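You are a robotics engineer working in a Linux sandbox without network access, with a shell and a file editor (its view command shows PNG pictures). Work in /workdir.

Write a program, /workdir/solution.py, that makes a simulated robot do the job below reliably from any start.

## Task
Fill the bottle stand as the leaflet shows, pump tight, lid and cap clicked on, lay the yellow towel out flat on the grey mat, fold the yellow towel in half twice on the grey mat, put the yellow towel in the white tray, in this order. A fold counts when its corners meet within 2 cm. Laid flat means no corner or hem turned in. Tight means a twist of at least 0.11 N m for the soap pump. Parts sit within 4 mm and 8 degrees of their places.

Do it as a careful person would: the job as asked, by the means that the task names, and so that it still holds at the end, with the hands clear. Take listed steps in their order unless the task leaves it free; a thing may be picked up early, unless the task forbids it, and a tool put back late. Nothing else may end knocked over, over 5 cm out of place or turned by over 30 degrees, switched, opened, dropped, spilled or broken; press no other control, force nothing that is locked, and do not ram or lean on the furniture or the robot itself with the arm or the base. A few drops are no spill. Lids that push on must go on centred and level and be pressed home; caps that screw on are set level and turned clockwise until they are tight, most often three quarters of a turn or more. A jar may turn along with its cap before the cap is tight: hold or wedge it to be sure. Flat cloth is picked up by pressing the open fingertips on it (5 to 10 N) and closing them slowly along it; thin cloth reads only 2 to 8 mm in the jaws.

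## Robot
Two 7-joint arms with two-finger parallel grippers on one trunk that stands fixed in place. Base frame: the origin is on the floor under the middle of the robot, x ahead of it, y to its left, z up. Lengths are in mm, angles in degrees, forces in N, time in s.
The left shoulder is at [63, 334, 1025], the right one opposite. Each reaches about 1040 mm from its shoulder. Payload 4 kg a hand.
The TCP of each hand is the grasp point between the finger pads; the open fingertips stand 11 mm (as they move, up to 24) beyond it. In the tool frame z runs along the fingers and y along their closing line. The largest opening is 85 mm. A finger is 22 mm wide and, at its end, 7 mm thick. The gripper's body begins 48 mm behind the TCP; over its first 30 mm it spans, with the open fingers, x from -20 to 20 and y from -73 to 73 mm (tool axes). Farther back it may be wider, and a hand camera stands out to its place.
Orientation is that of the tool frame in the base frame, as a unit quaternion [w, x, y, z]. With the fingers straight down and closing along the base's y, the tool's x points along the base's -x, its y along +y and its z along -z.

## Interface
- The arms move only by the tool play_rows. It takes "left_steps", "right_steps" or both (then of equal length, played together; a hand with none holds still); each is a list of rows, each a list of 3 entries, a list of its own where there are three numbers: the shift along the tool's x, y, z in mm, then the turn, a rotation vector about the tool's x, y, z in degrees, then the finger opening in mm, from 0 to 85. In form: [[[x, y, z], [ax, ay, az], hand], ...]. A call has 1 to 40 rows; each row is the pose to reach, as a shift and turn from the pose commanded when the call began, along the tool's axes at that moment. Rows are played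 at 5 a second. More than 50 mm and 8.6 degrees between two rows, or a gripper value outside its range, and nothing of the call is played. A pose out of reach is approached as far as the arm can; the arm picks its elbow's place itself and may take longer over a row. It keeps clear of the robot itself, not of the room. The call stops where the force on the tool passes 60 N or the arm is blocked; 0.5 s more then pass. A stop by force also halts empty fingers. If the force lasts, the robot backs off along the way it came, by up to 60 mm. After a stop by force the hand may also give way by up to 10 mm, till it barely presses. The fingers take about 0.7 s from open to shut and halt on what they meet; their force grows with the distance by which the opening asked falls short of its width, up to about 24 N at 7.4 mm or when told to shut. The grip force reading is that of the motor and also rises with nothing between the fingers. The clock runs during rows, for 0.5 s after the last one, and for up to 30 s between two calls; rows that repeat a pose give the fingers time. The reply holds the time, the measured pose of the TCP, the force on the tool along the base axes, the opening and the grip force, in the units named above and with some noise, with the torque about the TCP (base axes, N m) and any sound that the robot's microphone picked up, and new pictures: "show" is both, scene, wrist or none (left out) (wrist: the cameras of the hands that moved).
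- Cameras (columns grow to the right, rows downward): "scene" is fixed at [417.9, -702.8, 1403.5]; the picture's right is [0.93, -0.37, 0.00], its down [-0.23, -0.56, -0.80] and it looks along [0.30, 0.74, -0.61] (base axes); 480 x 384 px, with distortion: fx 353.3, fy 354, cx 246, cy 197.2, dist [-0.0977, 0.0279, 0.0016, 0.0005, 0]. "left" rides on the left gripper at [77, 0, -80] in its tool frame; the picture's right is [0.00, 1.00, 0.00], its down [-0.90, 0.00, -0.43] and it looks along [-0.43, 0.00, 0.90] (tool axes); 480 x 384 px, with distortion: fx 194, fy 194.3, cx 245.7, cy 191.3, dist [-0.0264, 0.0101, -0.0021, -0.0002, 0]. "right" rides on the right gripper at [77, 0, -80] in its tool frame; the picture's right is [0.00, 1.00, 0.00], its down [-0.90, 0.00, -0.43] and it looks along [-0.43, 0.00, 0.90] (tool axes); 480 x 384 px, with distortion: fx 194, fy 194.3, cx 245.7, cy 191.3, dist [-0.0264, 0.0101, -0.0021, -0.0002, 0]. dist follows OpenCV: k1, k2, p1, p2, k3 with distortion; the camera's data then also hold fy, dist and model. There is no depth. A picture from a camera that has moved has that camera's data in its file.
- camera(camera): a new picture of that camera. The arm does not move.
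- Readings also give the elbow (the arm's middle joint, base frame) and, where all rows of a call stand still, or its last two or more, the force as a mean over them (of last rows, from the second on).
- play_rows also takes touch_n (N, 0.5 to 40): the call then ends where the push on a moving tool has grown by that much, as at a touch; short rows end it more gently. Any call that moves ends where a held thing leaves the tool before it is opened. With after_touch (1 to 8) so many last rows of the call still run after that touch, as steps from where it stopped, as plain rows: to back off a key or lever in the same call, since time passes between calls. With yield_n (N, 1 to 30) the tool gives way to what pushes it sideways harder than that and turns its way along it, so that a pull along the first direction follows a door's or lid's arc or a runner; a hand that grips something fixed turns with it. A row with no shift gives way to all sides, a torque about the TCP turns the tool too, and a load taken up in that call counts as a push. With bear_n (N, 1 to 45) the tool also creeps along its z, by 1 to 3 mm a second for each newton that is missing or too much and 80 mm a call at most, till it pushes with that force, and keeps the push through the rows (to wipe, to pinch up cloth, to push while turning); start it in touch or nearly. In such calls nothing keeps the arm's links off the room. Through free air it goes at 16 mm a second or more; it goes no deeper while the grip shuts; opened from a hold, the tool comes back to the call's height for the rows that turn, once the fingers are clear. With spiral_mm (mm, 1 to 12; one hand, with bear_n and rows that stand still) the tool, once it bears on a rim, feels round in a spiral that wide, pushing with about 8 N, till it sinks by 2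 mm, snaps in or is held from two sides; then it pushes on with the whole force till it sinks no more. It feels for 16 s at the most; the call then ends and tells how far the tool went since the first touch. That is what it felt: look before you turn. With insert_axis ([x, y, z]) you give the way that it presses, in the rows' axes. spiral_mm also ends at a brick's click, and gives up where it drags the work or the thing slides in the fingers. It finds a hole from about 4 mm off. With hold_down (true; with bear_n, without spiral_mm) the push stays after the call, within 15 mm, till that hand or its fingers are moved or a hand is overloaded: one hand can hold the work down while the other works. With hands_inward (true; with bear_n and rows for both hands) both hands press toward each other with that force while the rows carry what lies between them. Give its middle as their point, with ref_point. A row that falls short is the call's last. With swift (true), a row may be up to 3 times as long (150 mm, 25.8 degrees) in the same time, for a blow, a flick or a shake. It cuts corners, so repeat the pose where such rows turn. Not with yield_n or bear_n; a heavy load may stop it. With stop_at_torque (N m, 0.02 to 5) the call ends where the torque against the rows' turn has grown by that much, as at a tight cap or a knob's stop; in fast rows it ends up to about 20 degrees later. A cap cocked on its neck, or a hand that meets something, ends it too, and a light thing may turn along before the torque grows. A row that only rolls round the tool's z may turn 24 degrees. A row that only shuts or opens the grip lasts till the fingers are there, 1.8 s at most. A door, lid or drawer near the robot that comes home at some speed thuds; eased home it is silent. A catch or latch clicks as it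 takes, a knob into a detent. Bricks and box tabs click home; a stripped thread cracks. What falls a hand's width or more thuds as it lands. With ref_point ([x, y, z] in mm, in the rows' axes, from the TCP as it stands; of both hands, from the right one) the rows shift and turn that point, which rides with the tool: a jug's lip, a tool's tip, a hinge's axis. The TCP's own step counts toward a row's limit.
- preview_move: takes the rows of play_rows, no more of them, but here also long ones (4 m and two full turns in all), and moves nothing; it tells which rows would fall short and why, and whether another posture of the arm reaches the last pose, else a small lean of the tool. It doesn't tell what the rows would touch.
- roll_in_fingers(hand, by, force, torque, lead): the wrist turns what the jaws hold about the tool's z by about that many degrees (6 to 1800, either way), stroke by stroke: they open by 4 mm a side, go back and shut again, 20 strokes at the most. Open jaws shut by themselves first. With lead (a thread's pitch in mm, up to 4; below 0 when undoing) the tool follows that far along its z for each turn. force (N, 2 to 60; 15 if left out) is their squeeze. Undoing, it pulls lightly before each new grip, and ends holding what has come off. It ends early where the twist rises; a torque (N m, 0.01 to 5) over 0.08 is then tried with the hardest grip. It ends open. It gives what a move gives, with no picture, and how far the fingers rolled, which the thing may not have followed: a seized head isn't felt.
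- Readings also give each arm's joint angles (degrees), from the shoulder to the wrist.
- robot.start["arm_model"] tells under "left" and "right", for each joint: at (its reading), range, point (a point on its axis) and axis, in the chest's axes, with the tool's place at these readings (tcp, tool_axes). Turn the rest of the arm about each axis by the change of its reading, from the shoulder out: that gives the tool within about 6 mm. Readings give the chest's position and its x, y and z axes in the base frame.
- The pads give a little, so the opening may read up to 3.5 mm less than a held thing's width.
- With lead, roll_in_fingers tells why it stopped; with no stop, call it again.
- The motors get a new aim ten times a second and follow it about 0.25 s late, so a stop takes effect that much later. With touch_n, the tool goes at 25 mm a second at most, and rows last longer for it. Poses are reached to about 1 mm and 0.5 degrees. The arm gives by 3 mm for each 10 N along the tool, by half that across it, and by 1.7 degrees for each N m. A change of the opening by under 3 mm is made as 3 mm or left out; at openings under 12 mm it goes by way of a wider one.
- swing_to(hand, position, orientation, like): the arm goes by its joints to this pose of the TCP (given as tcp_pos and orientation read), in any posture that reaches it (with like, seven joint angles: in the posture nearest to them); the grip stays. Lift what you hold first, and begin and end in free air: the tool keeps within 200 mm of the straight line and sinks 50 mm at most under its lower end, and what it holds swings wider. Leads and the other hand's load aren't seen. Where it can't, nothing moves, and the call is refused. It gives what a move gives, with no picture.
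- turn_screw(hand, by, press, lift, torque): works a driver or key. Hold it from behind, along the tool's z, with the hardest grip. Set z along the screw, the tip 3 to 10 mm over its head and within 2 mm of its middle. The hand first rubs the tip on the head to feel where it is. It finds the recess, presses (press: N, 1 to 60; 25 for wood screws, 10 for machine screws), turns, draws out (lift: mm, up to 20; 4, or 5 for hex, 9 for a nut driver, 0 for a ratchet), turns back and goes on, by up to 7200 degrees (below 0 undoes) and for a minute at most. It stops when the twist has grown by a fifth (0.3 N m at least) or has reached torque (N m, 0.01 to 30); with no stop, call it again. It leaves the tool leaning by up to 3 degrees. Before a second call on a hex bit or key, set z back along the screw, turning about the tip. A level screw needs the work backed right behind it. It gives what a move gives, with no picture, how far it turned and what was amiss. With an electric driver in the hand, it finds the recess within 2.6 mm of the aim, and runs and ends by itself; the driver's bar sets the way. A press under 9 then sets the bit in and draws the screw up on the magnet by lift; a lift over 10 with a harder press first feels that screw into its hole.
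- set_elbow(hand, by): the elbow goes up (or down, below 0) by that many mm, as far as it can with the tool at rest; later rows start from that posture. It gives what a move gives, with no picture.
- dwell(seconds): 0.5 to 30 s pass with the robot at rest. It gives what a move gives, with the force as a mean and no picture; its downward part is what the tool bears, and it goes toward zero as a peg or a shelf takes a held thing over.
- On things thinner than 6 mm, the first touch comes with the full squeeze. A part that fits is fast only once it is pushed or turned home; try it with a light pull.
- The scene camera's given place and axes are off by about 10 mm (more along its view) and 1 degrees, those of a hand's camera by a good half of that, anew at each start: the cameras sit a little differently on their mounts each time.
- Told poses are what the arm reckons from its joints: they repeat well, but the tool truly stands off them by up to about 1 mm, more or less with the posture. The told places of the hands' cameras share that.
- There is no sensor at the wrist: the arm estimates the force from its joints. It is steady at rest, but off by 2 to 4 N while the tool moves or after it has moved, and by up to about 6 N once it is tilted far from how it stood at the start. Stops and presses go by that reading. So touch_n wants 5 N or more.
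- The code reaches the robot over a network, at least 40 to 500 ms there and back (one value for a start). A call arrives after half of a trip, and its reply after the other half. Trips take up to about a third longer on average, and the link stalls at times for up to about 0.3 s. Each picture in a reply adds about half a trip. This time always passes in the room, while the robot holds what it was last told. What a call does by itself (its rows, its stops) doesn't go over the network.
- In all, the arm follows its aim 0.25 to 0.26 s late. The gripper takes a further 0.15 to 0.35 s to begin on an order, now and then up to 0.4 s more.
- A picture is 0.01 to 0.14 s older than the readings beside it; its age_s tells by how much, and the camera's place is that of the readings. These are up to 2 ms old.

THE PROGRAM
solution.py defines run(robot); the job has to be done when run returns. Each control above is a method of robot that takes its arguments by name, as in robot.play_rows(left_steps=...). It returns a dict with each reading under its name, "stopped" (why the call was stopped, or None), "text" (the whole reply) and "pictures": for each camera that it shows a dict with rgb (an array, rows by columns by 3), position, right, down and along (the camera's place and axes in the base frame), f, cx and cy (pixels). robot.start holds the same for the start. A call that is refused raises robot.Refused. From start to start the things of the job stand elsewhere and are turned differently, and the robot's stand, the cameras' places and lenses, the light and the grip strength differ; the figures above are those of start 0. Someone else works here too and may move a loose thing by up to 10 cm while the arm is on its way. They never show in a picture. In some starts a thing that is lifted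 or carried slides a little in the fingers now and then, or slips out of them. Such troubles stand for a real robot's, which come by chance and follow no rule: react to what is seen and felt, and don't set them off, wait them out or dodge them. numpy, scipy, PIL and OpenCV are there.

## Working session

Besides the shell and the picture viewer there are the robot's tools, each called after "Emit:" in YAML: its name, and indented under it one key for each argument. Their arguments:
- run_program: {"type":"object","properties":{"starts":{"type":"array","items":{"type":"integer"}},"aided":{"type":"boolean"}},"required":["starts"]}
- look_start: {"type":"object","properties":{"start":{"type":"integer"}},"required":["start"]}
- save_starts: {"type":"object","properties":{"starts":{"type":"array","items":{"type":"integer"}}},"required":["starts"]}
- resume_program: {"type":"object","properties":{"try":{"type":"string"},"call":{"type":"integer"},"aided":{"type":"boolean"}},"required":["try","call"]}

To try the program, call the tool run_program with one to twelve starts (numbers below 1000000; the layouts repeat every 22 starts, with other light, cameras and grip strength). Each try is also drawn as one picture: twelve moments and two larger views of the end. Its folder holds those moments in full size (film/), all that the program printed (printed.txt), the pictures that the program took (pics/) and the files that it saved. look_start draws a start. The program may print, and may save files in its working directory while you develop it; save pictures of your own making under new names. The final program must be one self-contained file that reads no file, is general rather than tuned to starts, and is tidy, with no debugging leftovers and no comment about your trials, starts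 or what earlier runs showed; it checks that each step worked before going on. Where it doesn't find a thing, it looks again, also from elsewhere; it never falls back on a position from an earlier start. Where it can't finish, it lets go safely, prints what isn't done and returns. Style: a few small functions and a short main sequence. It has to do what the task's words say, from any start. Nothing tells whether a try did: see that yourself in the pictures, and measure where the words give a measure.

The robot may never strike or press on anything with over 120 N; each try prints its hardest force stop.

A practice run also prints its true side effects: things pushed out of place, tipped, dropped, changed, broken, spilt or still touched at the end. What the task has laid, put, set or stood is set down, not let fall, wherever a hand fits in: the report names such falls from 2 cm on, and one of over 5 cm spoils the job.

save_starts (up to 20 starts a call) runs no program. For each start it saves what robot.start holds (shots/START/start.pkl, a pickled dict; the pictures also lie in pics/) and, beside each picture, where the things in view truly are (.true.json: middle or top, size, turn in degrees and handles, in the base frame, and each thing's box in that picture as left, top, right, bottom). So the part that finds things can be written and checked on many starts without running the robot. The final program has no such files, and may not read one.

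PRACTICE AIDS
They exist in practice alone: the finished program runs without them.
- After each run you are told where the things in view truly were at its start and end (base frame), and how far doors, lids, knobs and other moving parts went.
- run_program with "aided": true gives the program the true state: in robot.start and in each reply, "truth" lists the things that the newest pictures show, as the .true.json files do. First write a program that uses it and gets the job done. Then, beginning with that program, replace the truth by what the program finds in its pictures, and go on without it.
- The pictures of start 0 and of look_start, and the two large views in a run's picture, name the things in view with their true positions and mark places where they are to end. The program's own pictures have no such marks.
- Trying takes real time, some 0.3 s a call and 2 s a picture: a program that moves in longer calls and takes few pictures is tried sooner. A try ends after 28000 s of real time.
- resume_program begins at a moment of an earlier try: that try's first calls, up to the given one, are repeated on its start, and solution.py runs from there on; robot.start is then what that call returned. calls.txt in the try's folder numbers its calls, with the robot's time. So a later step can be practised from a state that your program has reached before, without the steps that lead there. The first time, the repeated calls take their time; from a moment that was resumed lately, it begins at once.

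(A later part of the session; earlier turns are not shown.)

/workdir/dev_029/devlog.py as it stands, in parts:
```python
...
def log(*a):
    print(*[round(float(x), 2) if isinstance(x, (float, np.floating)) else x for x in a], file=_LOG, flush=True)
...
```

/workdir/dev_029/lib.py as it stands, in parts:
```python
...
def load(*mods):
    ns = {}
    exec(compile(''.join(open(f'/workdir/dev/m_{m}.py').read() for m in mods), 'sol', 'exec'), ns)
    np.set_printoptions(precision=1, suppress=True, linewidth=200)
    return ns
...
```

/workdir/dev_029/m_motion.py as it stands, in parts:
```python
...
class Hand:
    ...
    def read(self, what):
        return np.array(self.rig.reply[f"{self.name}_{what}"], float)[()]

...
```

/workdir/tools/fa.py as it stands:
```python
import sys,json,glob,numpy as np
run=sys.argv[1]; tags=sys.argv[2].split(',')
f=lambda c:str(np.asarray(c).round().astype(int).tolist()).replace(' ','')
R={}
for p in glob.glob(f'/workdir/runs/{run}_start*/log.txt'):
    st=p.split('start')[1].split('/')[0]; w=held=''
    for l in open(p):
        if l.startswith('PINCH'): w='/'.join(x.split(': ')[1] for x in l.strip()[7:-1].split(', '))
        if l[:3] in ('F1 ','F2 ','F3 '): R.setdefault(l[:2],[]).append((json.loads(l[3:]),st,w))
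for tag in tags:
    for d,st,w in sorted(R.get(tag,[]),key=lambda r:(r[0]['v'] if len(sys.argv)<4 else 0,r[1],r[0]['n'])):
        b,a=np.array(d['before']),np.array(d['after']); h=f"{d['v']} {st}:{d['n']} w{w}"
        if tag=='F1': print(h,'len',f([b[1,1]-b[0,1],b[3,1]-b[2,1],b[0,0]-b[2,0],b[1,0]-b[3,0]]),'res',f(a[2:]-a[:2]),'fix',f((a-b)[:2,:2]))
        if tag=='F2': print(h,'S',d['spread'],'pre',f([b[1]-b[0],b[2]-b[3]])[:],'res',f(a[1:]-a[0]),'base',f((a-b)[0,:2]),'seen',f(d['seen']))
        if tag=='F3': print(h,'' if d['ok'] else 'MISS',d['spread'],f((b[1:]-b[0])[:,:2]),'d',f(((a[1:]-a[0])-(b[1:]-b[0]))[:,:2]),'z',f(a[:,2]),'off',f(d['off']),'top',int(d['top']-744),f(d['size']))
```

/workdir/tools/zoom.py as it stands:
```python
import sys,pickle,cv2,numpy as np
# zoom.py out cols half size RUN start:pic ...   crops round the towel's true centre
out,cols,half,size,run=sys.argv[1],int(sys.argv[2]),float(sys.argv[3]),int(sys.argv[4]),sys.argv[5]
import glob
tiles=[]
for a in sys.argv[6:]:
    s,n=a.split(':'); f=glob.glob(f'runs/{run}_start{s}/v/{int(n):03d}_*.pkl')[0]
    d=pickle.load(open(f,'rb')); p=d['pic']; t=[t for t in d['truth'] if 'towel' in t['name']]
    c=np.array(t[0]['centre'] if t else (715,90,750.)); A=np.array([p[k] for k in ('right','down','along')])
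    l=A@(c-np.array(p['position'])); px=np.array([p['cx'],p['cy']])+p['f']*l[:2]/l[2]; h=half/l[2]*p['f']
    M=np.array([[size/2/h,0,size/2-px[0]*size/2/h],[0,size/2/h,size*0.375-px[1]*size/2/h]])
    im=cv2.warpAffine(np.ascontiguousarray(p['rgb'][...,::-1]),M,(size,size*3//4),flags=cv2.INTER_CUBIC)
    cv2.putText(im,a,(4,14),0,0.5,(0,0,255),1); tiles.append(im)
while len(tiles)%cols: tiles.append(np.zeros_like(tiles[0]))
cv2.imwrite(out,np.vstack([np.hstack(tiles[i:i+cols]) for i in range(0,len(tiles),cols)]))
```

```bash
cd /workdir; python3 tools/fa.py 031 F1,F2,F3; grep -h -E "TROUBLE|Traceback|Error" runs/031_*/log.txt | cut -c1-170 | sort | uniq -c
```

```text
A 13:76 w4.3/5.1 len [309,309,293,287] res [[3,4,14],[-2,4,14]] fix [[-1,-1],[7,-1]]
A 25:77 w4.5/4.5 len [313,303,290,290] res [[1,6,15],[-5,3,15]] fix [[0,0],[5,-2]]
A 5:93 w4.3/4.9 len [315,310,292,292] res [[4,5,13],[-3,5,9]] fix [[-1,-1],[3,1]]
A 54:77 w5.0/5.9 len [310,304,291,290] res [[13,5,16],[9,4,8]] fix [[0,-1],[2,0]]
B 3:77 w3.8/4.5 len [313,304,290,290] res [[12,4,15],[9,6,14]] fix [[1,1],[5,0]]
B 32:77 w6.1/4.8 len [311,310,289,288] res [[24,4,9],[19,4,6]] fix [[0,0],[1,1]]
B 8:95 w4.8/4.8 len [297,288,308,308] res [[15,12,13],[2,8,12]] fix [[1,1],[1,1]]
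C 10:77 w4.4/4.4 len [312,307,292,283] res [[11,4,15],[5,4,7]] fix [[0,0],[2,0]]
C 16:94 w3.8/5.6 len [313,312,288,289] res [[10,7,14],[-3,7,18]] fix [[4,-2],[4,0]]
C 21:114 w3.9/4.3 len [310,316,289,290] res [[1,8,14],[-2,6,8]] fix [[2,0],[3,1]]
C 35:77 w4.4/5.2 len [309,303,291,285] res [[20,4,13],[10,9,7]] fix [[-2,-1],[2,0]]
C 10:95 w7.9 S 19 pre [[4,5,7],[4,11,15]] res [[4,5,5],[10,6,15],[-7,-4,23]] base [-3,0] seen [[-8,2],[-12,-141],[-164,-145],[-160,4]]
C 13:94 w8.1 S 16 pre [[4,-2,14],[4,2,14]] res [[5,1,6],[5,2,13],[-11,-1,18]] base [0,-1] seen [[-14,6],[-10,-138],[-162,-144],[-163,2]]
C 16:113 w8.0 S 18 pre [[7,-3,18],[7,9,14]] res [[7,0,6],[11,1,14],[-6,-7,19]] base [2,-3] seen [[-8,1],[-16,-142],[-162,-146],[-159,8]]
C 21:134 w7.4 S 12 pre [[6,-2,8],[9,2,14]] res [[7,-3,3],[6,-3,11],[-6,-3,22]] base [0,0] seen [[4,1],[-2,-145],[-157,-145],[-157,3]]
C 25:95 w8.1 S 16 pre [[3,-5,15],[6,1,15]] res [[3,-3,6],[6,-6,15],[-10,-5,23]] base [-1,0] seen [[-7,4],[-12,-138],[-163,-139],[-161,12]]
C 3:95 w8.0 S 20 pre [[6,9,14],[5,12,15]] res [[6,10,6],[9,12,12],[-8,1,20]] base [-1,0] seen [[-7,6],[-11,-138],[-162,-147],[-162,3]]
C 32:95 w7.6 S 27 pre [[5,19,6],[6,23,9]] res [[5,19,5],[10,21,13],[-8,0,19]] base [0,0] seen [[2,3],[-18,-148],[-166,-146],[-158,8]]
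C 35:95 w7.6 S 27 pre [[9,10,7],[5,20,13]] res [[8,10,4],[15,11,12],[-6,-8,19]] base [-1,0] seen [[2,5],[-24,-143],[-166,-140],[-160,14]]
C 5:111 w8.8 S 15 pre [[6,-3,9],[5,4,13]] res [[6,-1,6],[5,3,15],[-9,2,19]] base [0,-1] seen [[3,7],[0,-146],[-160,-143],[-163,6]]
C 54:95 w9.2 S 20 pre [[4,9,8],[6,13,16]] res [[5,9,6],[6,11,16],[-10,0,24]] base [-1,0] seen [[-7,2],[-12,-141],[-163,-149],[-161,1]]
C 8:114 w8.4 S 26 pre [[8,2,12],[11,15,13]] res [[8,5,6],[10,2,11],[-6,-18,22]] base [0,0] seen [[-2,2],[-1,-158],[-156,-161],[-154,-2]]
S 13:118 w18.1  [21, 21] [[5,1],[6,3],[-16,4]] d [[-1,0],[-3,0],[0,5]] z [3,10,15,19] off [6,-7] top 36 [161,152,139,140]
S 13:149 w17.6  [24, 26] [[3,0],[1,3],[-20,10]] d [[-4,0],[-7,1],[-6,-2]] z [3,10,16,18] off [-6,-5] top 37 [140,137,114,137]
S 21:177 w17.2  [19, 20] [[8,-4],[7,-6],[-11,-1]] d [[-1,0],[-1,-1],[-2,-1]] z [3,6,14,25] off [10,-4] top 36 [164,159,149,135]
S 25:135 w16.8  [21, 22] [[1,-2],[0,-4],[-19,5]] d [[0,-1],[1,-1],[-1,0]] z [3,10,17,23] off [2,-5] top 39 [161,154,137,138]
S 3:135 w16.1  [22, 28] [[4,9],[5,12],[-17,10]] d [[0,0],[-1,-1],[-6,6]] z [3,9,15,20] off [3,-1] top 41 [165,156,149,135]
S 35:119 w17.6  [28, 27] [[9,10],[13,12],[-9,-4]] d [[-2,0],[-1,-2],[-5,5]] z [3,7,15,23] off [3,3] top 39 [167,157,139,146]
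S 35:150 w18.8  [29, 32] [[11,10],[17,9],[-11,1]] d [[0,-7],[-3,-7],[-6,-7]] z [3,8,16,22] off [-2,-3] top 33 [160,143,115,149]
S 8:139 w17.2  [26, 24] [[8,4],[12,0],[-4,-20]] d [[0,-2],[-2,-2],[-4,3]] z [4,10,15,24] off [7,-5] top 45 [152,161,150,140]
S 8:170 w16.8  [23, 61] [[8,0],[10,-2],[-12,-10]] d [[-4,61],[-1,55],[-2,60]] z [3,3,8,22] off [-8,-5] top 35 [144,158,150,117]
T 13:133 w17.6  [21, 24] [[4,1],[3,3],[-16,9]] d [[-1,-1],[-2,0],[-4,1]] z [3,10,16,19] off [5,-1] top 35 [161,155,139,133]
T 21:160 w16.0  [13, 19] [[8,-4],[8,-6],[-5,-5]] d [[0,0],[-1,0],[-6,4]] z [3,6,14,25] off [7,-6] top 35 [164,153,150,142]
T 21:197 w17.2  [20, 22] [[7,-4],[6,-7],[-13,-2]] d [[-2,2],[-2,1],[-5,4]] z [3,7,14,25] off [-8,2] top 35 [158,146,138,135]
T 25:119 w14.0  [17, 21] [[2,-2],[3,-3],[-14,-1]] d [[-1,0],[-3,-1],[-5,6]] z [3,10,16,23] off [4,-3] top 37 [156,156,138,139]
T 25:150 w15.1  [22, 44] [[1,-3],[1,-5],[-20,5]] d [[-9,9],[-10,9],[-19,16]] z [3,10,16,19] off [-5,-2] top 37 [137,144,119,136]
T 3:119 w14.3  [20, 22] [[6,10],[7,12],[-12,3]] d [[-2,-1],[-2,0],[-5,7]] z [3,9,14,22] off [5,2] top 41 [163,154,142,141]
T 3:150 w14.3  [28, 36] [[4,9],[4,11],[-23,16]] d [[0,-1],[-3,1],[-5,7]] z [3,9,14,20] off [-3,-5] top 39 [143,128,124,144]
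T 35:134 w18.0  [27, 29] [[7,10],[12,10],[-14,1]] d [[4,0],[5,-1],[3,0]] z [3,6,12,21] off [4,0] top 40 [149,157,148,137]
T 8:154 w16.0  [24, 23] [[8,2],[10,-2],[-8,-17]] d [[0,-2],[0,0],[-4,7]] z [4,10,15,26] off [8,-4] top 36 [152,161,152,143]
X 10:135 w15.6  [19, 19] [[4,6],[5,7],[-13,-1]] d [[0,0],[0,-5],[0,-2]] z [3,8,16,24] off [1,4] top 37 [153,150,152,138]
X 16:138 w14.3  [18, 18] [[6,0],[8,3],[-10,-2]] d [[0,-1],[-3,-2],[-3,1]] z [3,10,16,21] off [0,5] top 38 [147,141,152,140]
X 16:169 w15.7  [20, 20] [[5,-2],[3,1],[-15,0]] d [[6,-15],[8,-19],[8,-18]] z [5,9,16,21] off [-8,1] top 37 [133,140,129,136]
X 32:134 w16.0  [28, 28] [[5,20],[4,22],[-16,3]] d [[-1,-2],[-1,0],[-2,0]] z [3,6,13,21] off [3,3] top 38 [160,163,143,147]
X 5:150 w18.0  [18, 24] [[6,-3],[5,-1],[-12,-1]] d [[-2,0],[-3,-2],[-7,2]] z [6,10,19,23] off [4,4] top 36 [167,151,143,141]
X 54:119 w16.8  [21, 20] [[5,8],[6,12],[-14,4]] d [[0,-1],[-3,-1],[-1,1]] z [3,9,17,25] off [-2,5] top 39 [152,149,148,143]
X 54:150 w18.5  [20, 18] [[4,6],[2,10],[-17,5]] d [[3,-9],[5,-17],[6,-15]] z [3,9,15,24] off [-1,-3] top 34 [130,137,131,134]
Y 10:119 w10.8  [20, 19] [[5,5],[8,8],[-10,-2]] d [[-1,1],[-3,-1],[-3,1]] z [3,8,16,24] off [4,2] top 39 [156,154,146,139]
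Y 10:150 w12.3  [19, 22] [[4,6],[5,2],[-13,-3]] d [[-2,-9],[-1,-11],[-1,-14]] z [3,10,16,24] off [-20,11] top 35 [136,139,124,128]
Y 16:154 w11.2  [18, 20] [[6,-1],[5,1],[-13,-1]] d [[-1,-1],[-2,0],[-2,1]] z [3,10,17,21] off [6,0] top 36 [153,147,151,135]
Y 32:119 w9.1  [29, 28] [[5,19],[8,22],[-13,2]] d [[0,1],[-4,0],[-3,1]] z [3,7,14,21] off [0,2] top 39 [160,164,143,149]
Y 32:150 w10.1  [28, 30] [[4,18],[3,22],[-18,3]] d [[-2,-9],[-5,-15],[3,-20]] z [3,9,17,22] off [-20,5] top 37 [132,152,121,130]
Y 5:135 w10.8  [14, 18] [[6,-2],[6,3],[-8,0]] d [[0,-1],[-1,-4],[-4,-1]] z [6,11,20,24] off [4,6] top 37 [166,150,150,139]
Y 5:165 w14.8  [24, 22] [[4,-3],[2,-3],[-19,1]] d [[0,-12],[-2,-12],[1,-13]] z [8,10,17,22] off [-12,1] top 39 [160,145,137,131]
Y 54:135 w13.5  [20, 20] [[5,7],[3,11],[-15,5]] d [[-1,-1],[-1,-1],[-2,0]] z [3,9,16,24] off [3,8] top 37 [151,151,153,138]
slide 10:104 w7.9  [19, 20] [[5,5],[10,6],[-7,-4]] d [[0,0],[-2,2],[-3,2]] z [3,8,15,24] off [94,5] top 42 [160,151,149,141]
slide 13:103 w8.1  [16, 21] [[5,1],[5,2],[-11,0]] d [[0,0],[1,1],[-5,4]] z [3,9,16,20] off [84,109] top 37 [166,150,145,135]
slide 16:123 w8.0  [18, 18] [[7,0],[11,2],[-6,-6]] d [[-1,0],[-3,1],[-4,4]] z [3,9,18,22] off [99,25] top 37 [164,147,150,136]
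slide 21:143 w7.4  [12, 13] [[7,-3],[6,-3],[-6,-3]] d [[1,-1],[2,-3],[1,-2]] z [3,6,14,25] off [-48,138] top 38 [164,149,152,145]
slide 25:104 w8.1  [16, 17] [[3,-3],[6,-6],[-10,-6]] d [[-1,1],[-3,3],[-4,5]] z [3,9,18,25] off [75,109] top 40 [146,152,153,142]
slide 3:104 w8.0  [20, 20] [[7,9],[10,11],[-8,1]] d [[-1,1],[-3,1],[-4,2]] z [3,9,14,22] off [90,108] top 42 [168,154,143,143]
slide 32:104 w7.6  [27, 29] [[5,19],[10,21],[-8,-1]] d [[0,0],[-2,1],[-5,3]] z [3,6,13,21] off [88,16] top 40 [164,161,148,151]
slide 35:104 w7.6  [27, 28] [[7,11],[15,11],[-5,-8]] d [[2,-1],[-2,1],[-4,4]] z [3,7,14,23] off [73,122] top 39 [171,162,141,150]
slide 5:120 w8.8  [15, 14] [[6,-1],[5,3],[-9,2]] d [[0,-1],[1,0],[1,-2]] z [5,11,19,24] off [29,-27] top 42 [166,151,156,149]
slide 54:104 w9.2  [20, 21] [[5,8],[7,11],[-10,0]] d [[0,0],[-1,1],[-4,4]] z [3,8,15,24] off [100,5] top 41 [160,151,148,144]
slide 8:124 w8.4  [26, 26] [[8,5],[10,2],[-6,-18]] d [[0,-1],[2,-2],[2,-2]] z [3,9,13,25] off [82,138] top 47 [154,149,152,154]
      1 TROUBLE the fingers missed the towel
      1 TROUBLE the towel has slipped out of the fingers
```

```bash
cd /workdir
python3 - <<'E'
import json,glob,numpy as np
f=lambda c:str(np.asarray(c).astype(int).tolist()).replace(' ','')
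rows=[]
for r in ('030','031'):
  for p in sorted(glob.glob(f'/workdir/runs/{r}_start*/log.txt')):
    for l in open(p):
        if l.startswith('PLAN fold') and '), (' in l: pl=eval(l[l.index('['):])
        if l.startswith('PINCH'): w=eval(l[6:])
        if l.startswith('F1 '):
            d=json.loads(l[3:]); b=np.array(d['before']); W=np.array(d['want'])
            s=f"{d['v']} {p[14:17]}:{p[23:25]} {[x[4] for x in pl]} w{list(w.values())} "
            for k in (0,1):
                s+=' | seen%+d %+d '%(W[k,0]-b[k,0], 2*W[3-k,0]-W[k,0]-b[2+k,0])+' '.join(f((np.array(d[t])[2+k]-b[2+k if t=='pinched' else k])[[0,2]]) for t in ('pinched','carried','opened','after'))
            rows.append(s)
print('\n'.join(sorted(rows)))
E
```

```text
A 030:13 [4, 20] w[4.9, 4.3]  | seen+0 +0 [32,11] [-34,16] [-44,45] [5,18] | seen-1 +0 [31,14] [-35,19] [-28,38] [-5,11]
A 030:25 [6, 18] w[3.9, 4.5]  | seen+1 +1 [33,11] [-35,15] [-37,35] [-4,22] | seen-1 -1 [33,15] [-34,19] [-32,47] [-4,15]
A 030:5/ [18, 10] w[4.3, 4.9]  | seen+0 +2 [35,10] [-34,16] [-42,21] [14,12] | seen-2 +1 [34,17] [-37,14] [-35,38] [1,9]
A 030:54 [4, 20] w[4.3, 5.0]  | seen+0 +4 [36,11] [-35,15] [-39,45] [-1,16] | seen-1 +2 [35,8] [-36,14] [-34,43] [0,9]
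A 031:13 [6, 18] w[4.3, 5.1]  | seen+0 +3 [36,15] [-32,20] [-26,42] [2,13] | seen+0 +1 [32,11] [-35,19] [-41,46] [5,14]
A 031:25 [6, 16] w[4.5, 4.5]  | seen+0 +0 [34,17] [-33,21] [-28,45] [1,15] | seen-1 +1 [32,10] [-35,16] [-33,44] [0,15]
A 031:5/ [18, 10] w[4.3, 4.9]  | seen+1 +1 [34,13] [-33,19] [-42,25] [3,13] | seen-2 +0 [32,12] [-35,11] [-35,36] [0,9]
A 031:54 [6, 20] w[5.0, 5.9]  | seen-2 -1 [33,11] [-34,14] [-39,47] [13,12] | seen+0 +2 [33,14] [-36,18] [-33,48] [11,8]
B 030:18 [33, 0] w[5.5, 5.5]  | seen+2 +3 [34,10] [-32,23] [-36,39] [6,7] | seen-1 -1 [27,9] [-38,23] [6,12] [6,12]
B 030:25 [18, 20] w[3.9, 4.8]  | seen+0 +2 [34,7] [-32,25] [26,11] [26,11] | seen+2 +1 [35,12] [-33,23] [5,9] [5,9]
B 030:3/ [6, 16] w[3.8, 3.8]  | seen-1 +3 [35,12] [-36,23] [-37,39] [3,17] | seen-2 -2 [32,13] [-35,27] [-30,35] [-2,15]
B 030:32 [4, 18] w[4.0, 4.4]  | seen+2 +4 [35,9] [-34,19] [-34,48] [16,12] | seen-2 +1 [34,12] [-36,20] [-35,34] [-1,11]
B 031:3/ [6, 16] w[3.8, 4.5]  | seen-2 -2 [33,14] [-32,27] [-41,35] [13,15] | seen+0 +4 [34,10] [-34,23] [-37,46] [14,14]
B 031:32 [4, 16] w[6.1, 4.8]  | seen-1 +0 [34,13] [-32,24] [-40,25] [24,5] | seen+1 +5 [36,12] [-34,22] [-40,33] [20,6]
B 031:8/ [14, 16] w[4.8, 4.8]  | seen-1 +5 [37,11] [-35,26] [-31,32] [16,13] | seen+0 +0 [33,14] [-35,17] [-24,18] [3,7]
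C 030:10 [6, 20] w[4.4, 4.8]  | seen+0 +1 [34,11] [-36,16] [-32,27] [-2,16] | seen-3 +0 [34,14] [-36,14] [-34,41] [-1,10]
C 030:16 [8, 18] w[3.8, 3.8]  | seen-1 +3 [36,13] [-34,5] [-38,26] [3,7] | seen+0 +0 [33,26] [-36,32] [-26,49] [18,4]
C 030:21 [25, 0] w[2.3, 5.9]  | seen-2 -1 [32,7] [-36,18] [-45,22] [3,10] | seen-1 +3 [36,24] [-35,30] [-25,30] [-15,4]
C 030:32 [8, 22] w[4.4, 2.5]  | seen+3 +2 [36,25] [-36,36] [-20,50] [20,5] | seen+1 +1 [32,13] [-34,15] [-44,41] [9,12]
C 030:35 [6, 18] w[4.4, 4.4]  | seen-2 +0 [33,12] [-36,18] [-35,51] [4,15] | seen-1 +1 [35,12] [-36,19] [-27,37] [-5,10]
C 031:10 [6, 18] w[4.4, 4.4]  | seen-3 +1 [36,12] [-34,15] [-42,44] [11,12] | seen-1 +0 [31,14] [-38,23] [-33,45] [7,7]
C 031:16 [10, 16] w[3.8, 5.6]  | seen+1 +1 [36,12] [-32,9] [-41,39] [14,6] | seen+0 -1 [30,14] [-35,16] [-31,48] [1,18]
C 031:21 [25, 0] w[3.9, 4.3]  | seen-1 +0 [33,12] [-34,14] [-33,44] [3,14] | seen+0 +0 [35,12] [-32,23] [-37,47] [1,7]
C 031:35 [6, 18] w[4.4, 5.2]  | seen-1 +4 [39,13] [-33,14] [-41,15] [18,10] | seen-2 -1 [31,16] [-39,22] [-40,40] [12,7]
```

```bash
cd /workdir; python3 - <<'E'
import pickle,glob,cv2,numpy as np,re
tiles=[]
for r,s in (('031',32),('031',35),('031',54),('031',25),('031',13),('030',54)):
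    ns=[int(l.split()[2]) for l in open(f'runs/{r}_start{s}/log.txt') if l.startswith('PHASE')][:3]
    row=[]
    for n in ns:
        f=glob.glob(f'runs/{r}_start{s}/v/{n:03d}_*.pkl')[0]; d=pickle.load(open(f,'rb'))
        im=cv2.resize(np.ascontiguousarray(d['pic']['rgb'][170:330,185:305,::-1]),None,fx=2.2,fy=2.2,interpolation=cv2.INTER_CUBIC)
        cv2.putText(im,f'{s}:{n} {d["cam"][0]}',(4,14),0,0.5,(0,0,255),1); row.append(im)
    tiles.append(np.vstack(row))
cv2.imwrite('viz/a.png',np.hstack(tiles))
E
```

```text
(no output)
```

View /workdir/viz/a.png

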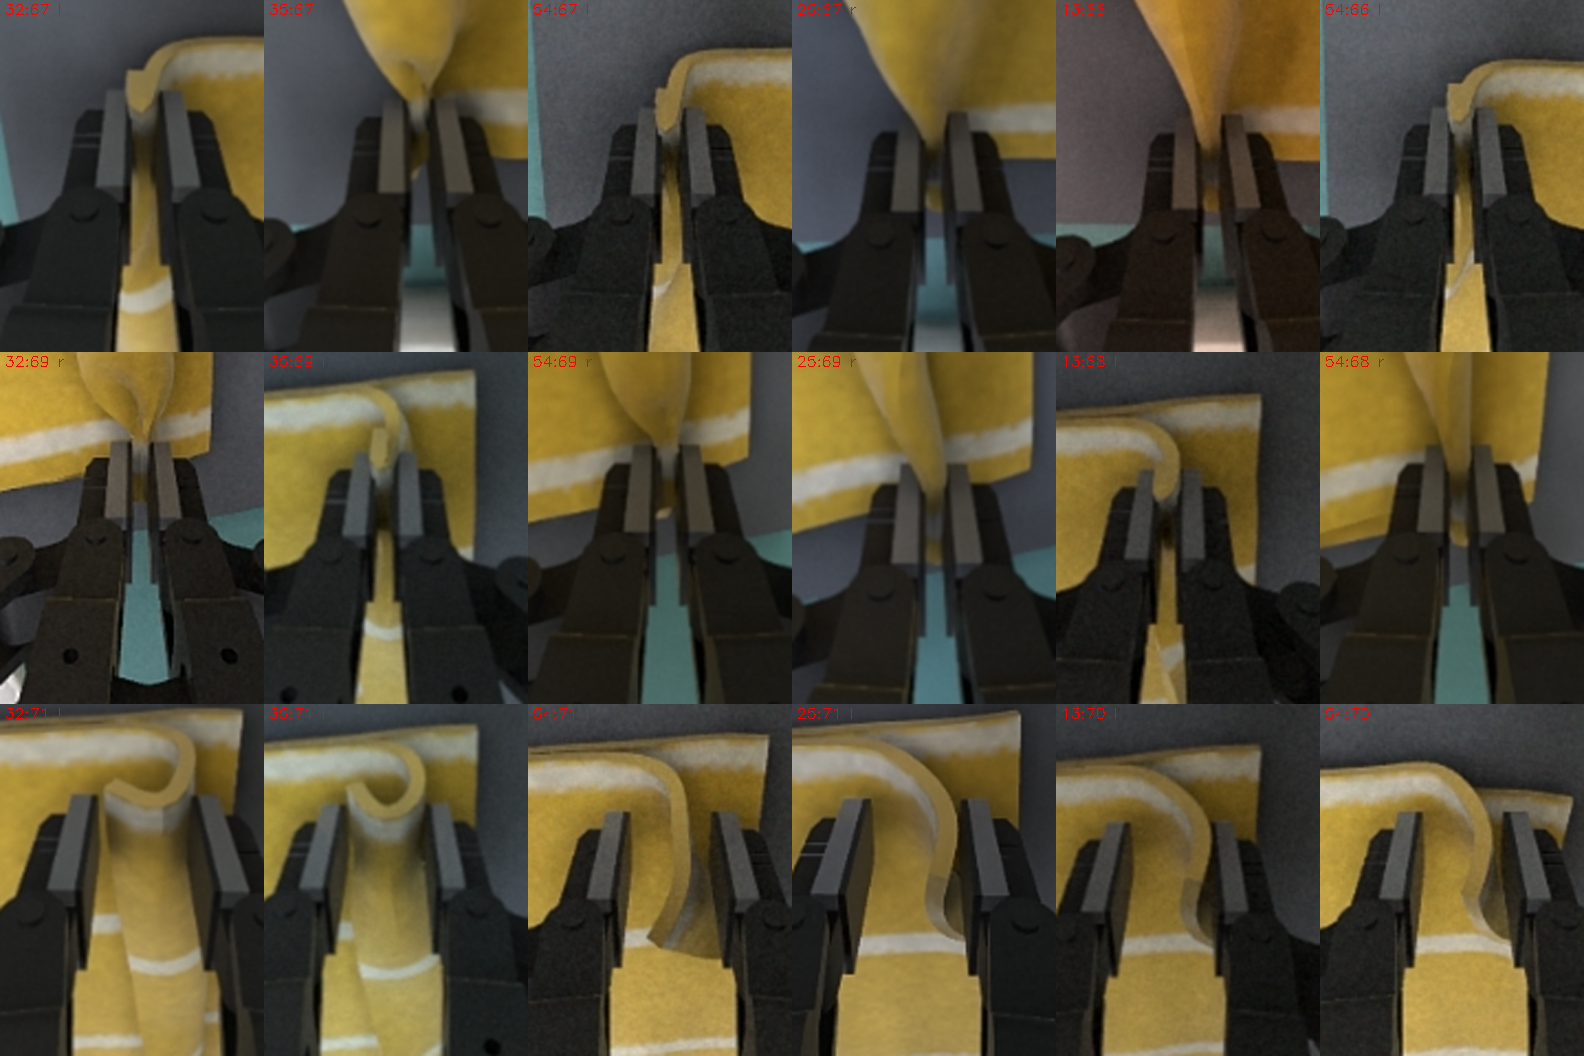

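```bash
cd /workdir; python3 - <<'E'
import json,glob,numpy as np
f=lambda c:str(np.asarray(c).astype(int).tolist()).replace(' ','')
for s in (8,25,35,13,3,21):
    L=open(f'runs/031_start{s}/log.txt').read().split('\n')
    d=json.loads([l for l in L if l.startswith('F3 ')][-1][3:])
    print(s,[l for l in L if l.startswith('PHASE')][-3:],[l for l in L if l.startswith('PLAN tray')][-1])
    for t in ('before','pinched','carried','opened','after'): print('   ',t,f(d[t]))
E
python3 tools/zoom.py viz/a.png 4 150 400 031 8:154 8:160 8:162 8:170 25:135 25:141 25:143 25:150 13:133 13:139 13:141 13:149
```

```text
8 ['PHASE pinched 160', 'PHASE carried 162', 'PHASE opened 165'] PLAN tray 0.4 0.4 right -97 0 0 8 [638.0, -347.0, 775.0]
    before [[0,0,4],[8,0,10],[10,-2,15],[-12,-10,26]]
    pinched [[-16,-4,3],[-8,-1,9],[-6,-3,14],[-28,-14,23]]
    carried [[0,-1,3],[-17,60,3],[-11,54,7],[-32,46,24]]
    opened [[0,0,3],[2,62,3],[7,54,8],[-15,50,22]]
    after [[0,0,3],[4,61,3],[9,53,8],[-14,50,22]]
25 ['PHASE pinched 140', 'PHASE carried 142', 'PHASE opened 145'] PLAN tray 0.4 0.4 right -100 0 0 11 [633.0, -326.0, 775.0]
    before [[0,0,3],[1,-3,10],[1,-5,17],[-20,5,23]]
    pinched [[-11,-1,3],[-9,-3,10],[-10,-5,16],[-38,5,21]]
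    carried [[-4,1,3],[-14,8,9],[-15,6,15],[-48,18,22]]
    opened [[0,0,3],[-8,6,10],[-10,4,16],[-39,21,19]]
    after [[0,0,3],[-8,6,10],[-9,4,16],[-39,21,19]]
35 ['PHASE pinched 140', 'PHASE carried 142', 'PHASE opened 145'] PLAN tray 0.4 0.4 right -102 0 0 17 [637.0, -312.0, 775.0]
    before [[0,0,3],[11,10,6],[17,9,12],[-11,1,21]]
    pinched [[-12,-1,3],[-3,10,4],[3,10,9],[-24,0,21]]
    carried [[-20,0,3],[-10,7,5],[-5,5,10],[-33,-6,25]]
    opened [[-2,0,3],[9,4,8],[13,2,16],[-18,-6,21]]
    after [[0,0,3],[11,3,8],[14,2,16],[-17,-6,22]]
13 ['PHASE pinched 139', 'PHASE carried 141', 'PHASE opened 144'] PLAN tray 0.4 0.4 right -98 0 0 15 [638.0, -313.0, 775.0]
    before [[0,0,3],[3,0,10],[1,3,16],[-20,10,19]]
    pinched [[-11,2,3],[-8,3,9],[-11,5,14],[-34,11,18]]
    carried [[-7,-2,3],[-9,-2,9],[-14,0,14],[-36,3,19]]
    opened [[0,-1,3],[-2,0,10],[-6,3,16],[-26,7,18]]
    after [[0,0,3],[-1,0,10],[-6,4,16],[-26,8,18]]
3 ['PHASE pinched 140', 'PHASE carried 142', 'PHASE opened 145'] PLAN tray 0.4 0.4 right -101 0 0 13 [633.0, -331.0, 775.0]
    before [[0,0,3],[4,9,9],[4,11,15],[-23,16,20]]
    pinched [[-9,-1,3],[-5,8,9],[-7,11,14],[-39,16,20]]
    carried [[-5,2,3],[-3,9,9],[-6,14,13],[-39,22,21]]
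    opened [[0,0,3],[4,8,9],[1,12,14],[-28,23,20]]
    after [[0,0,3],[4,8,9],[1,12,14],[-28,23,20]]
21 ['PHASE pinched 182', 'PHASE carried 184', 'PHASE opened 187'] PLAN tray 0.4 0.4 right -139 0 0 3 [153.0, -750.0, 775.0]
    before [[0,0,3],[7,-4,6],[6,-7,14],[-13,-2,25]]
    pinched [[-18,-3,3],[-11,-5,7],[-11,-8,14],[-33,-5,23]]
    carried [[-9,-2,3],[-6,-3,8],[-6,-5,14],[-29,-2,26]]
    opened [[0,0,3],[5,-2,7],[4,-6,14],[-18,2,25]]
    after [[0,0,3],[5,-2,7],[4,-6,14],[-18,2,25]]Traceback (most recent call last):
  File "/workdir/tools/zoom.py", line 7, in <module>
    s,n=a.split(':'); f=glob.glob(f'runs/{run}_start{s}/v/{int(n):03d}_*.pkl')[0]
                        ~~~~~~~~~~~~~~~~~~~~~~~~~~~~~~~~~~~~~~~~~~~~~~~~~~~~~~^^^
IndexError: list index out of range
```

```bash
cd /workdir && ls && wc -l dev/*.py && cat tools/build.sh
```

```text
__pycache__
dev
dev_021
dev_022
dev_025
dev_027
dev_028
dev_029
pics
runs
shots
solution.py
start0
sur
tools
viz
    31 dev/base0.py
    47 dev/devlog.py
    30 dev/lib.py
   164 dev/m_geometry.py
   225 dev/m_motion.py
   490 dev/m_stand.py
   118 dev/m_things.py
   537 dev/m_towel.py
   189 dev/m_view.py
   273 dev/old2_motion.py
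   190 dev/old2_view.py
   177 dev/old_motion.py
   363 dev/old_towel.py
    23 dev/x1.py
     9 dev/x10.py
    15 dev/x11.py
    17 dev/x12.py
    16 dev/x13.py
    17 dev/x14.py
    17 dev/x15.py
    16 dev/x16.py
    22 dev/x17.py
    16 dev/x18.py
    14 dev/x19.py
    34 dev/x2.py
    16 dev/x20.py
    62 dev/x3.py
    63 dev/x4.py
    78 dev/x5.py
    80 dev/x6.py
    34 dev/x7.py
    30 dev/x8.py
    40 dev/x9.py
    77 dev/xc.py
   108 dev/xt.py
  3638 total
cd /workdir; x=$1; cat dev/m_geometry.py dev/m_motion.py dev/m_view.py dev/m_things.py dev/m_stand.py $(ls dev/m_towel.py dev/m_main.py 2>/dev/null) dev/devlog.py dev/xt.py dev/$x.py > solution.py; python3 -m py_compile solution.py && wc -l solution.py
```

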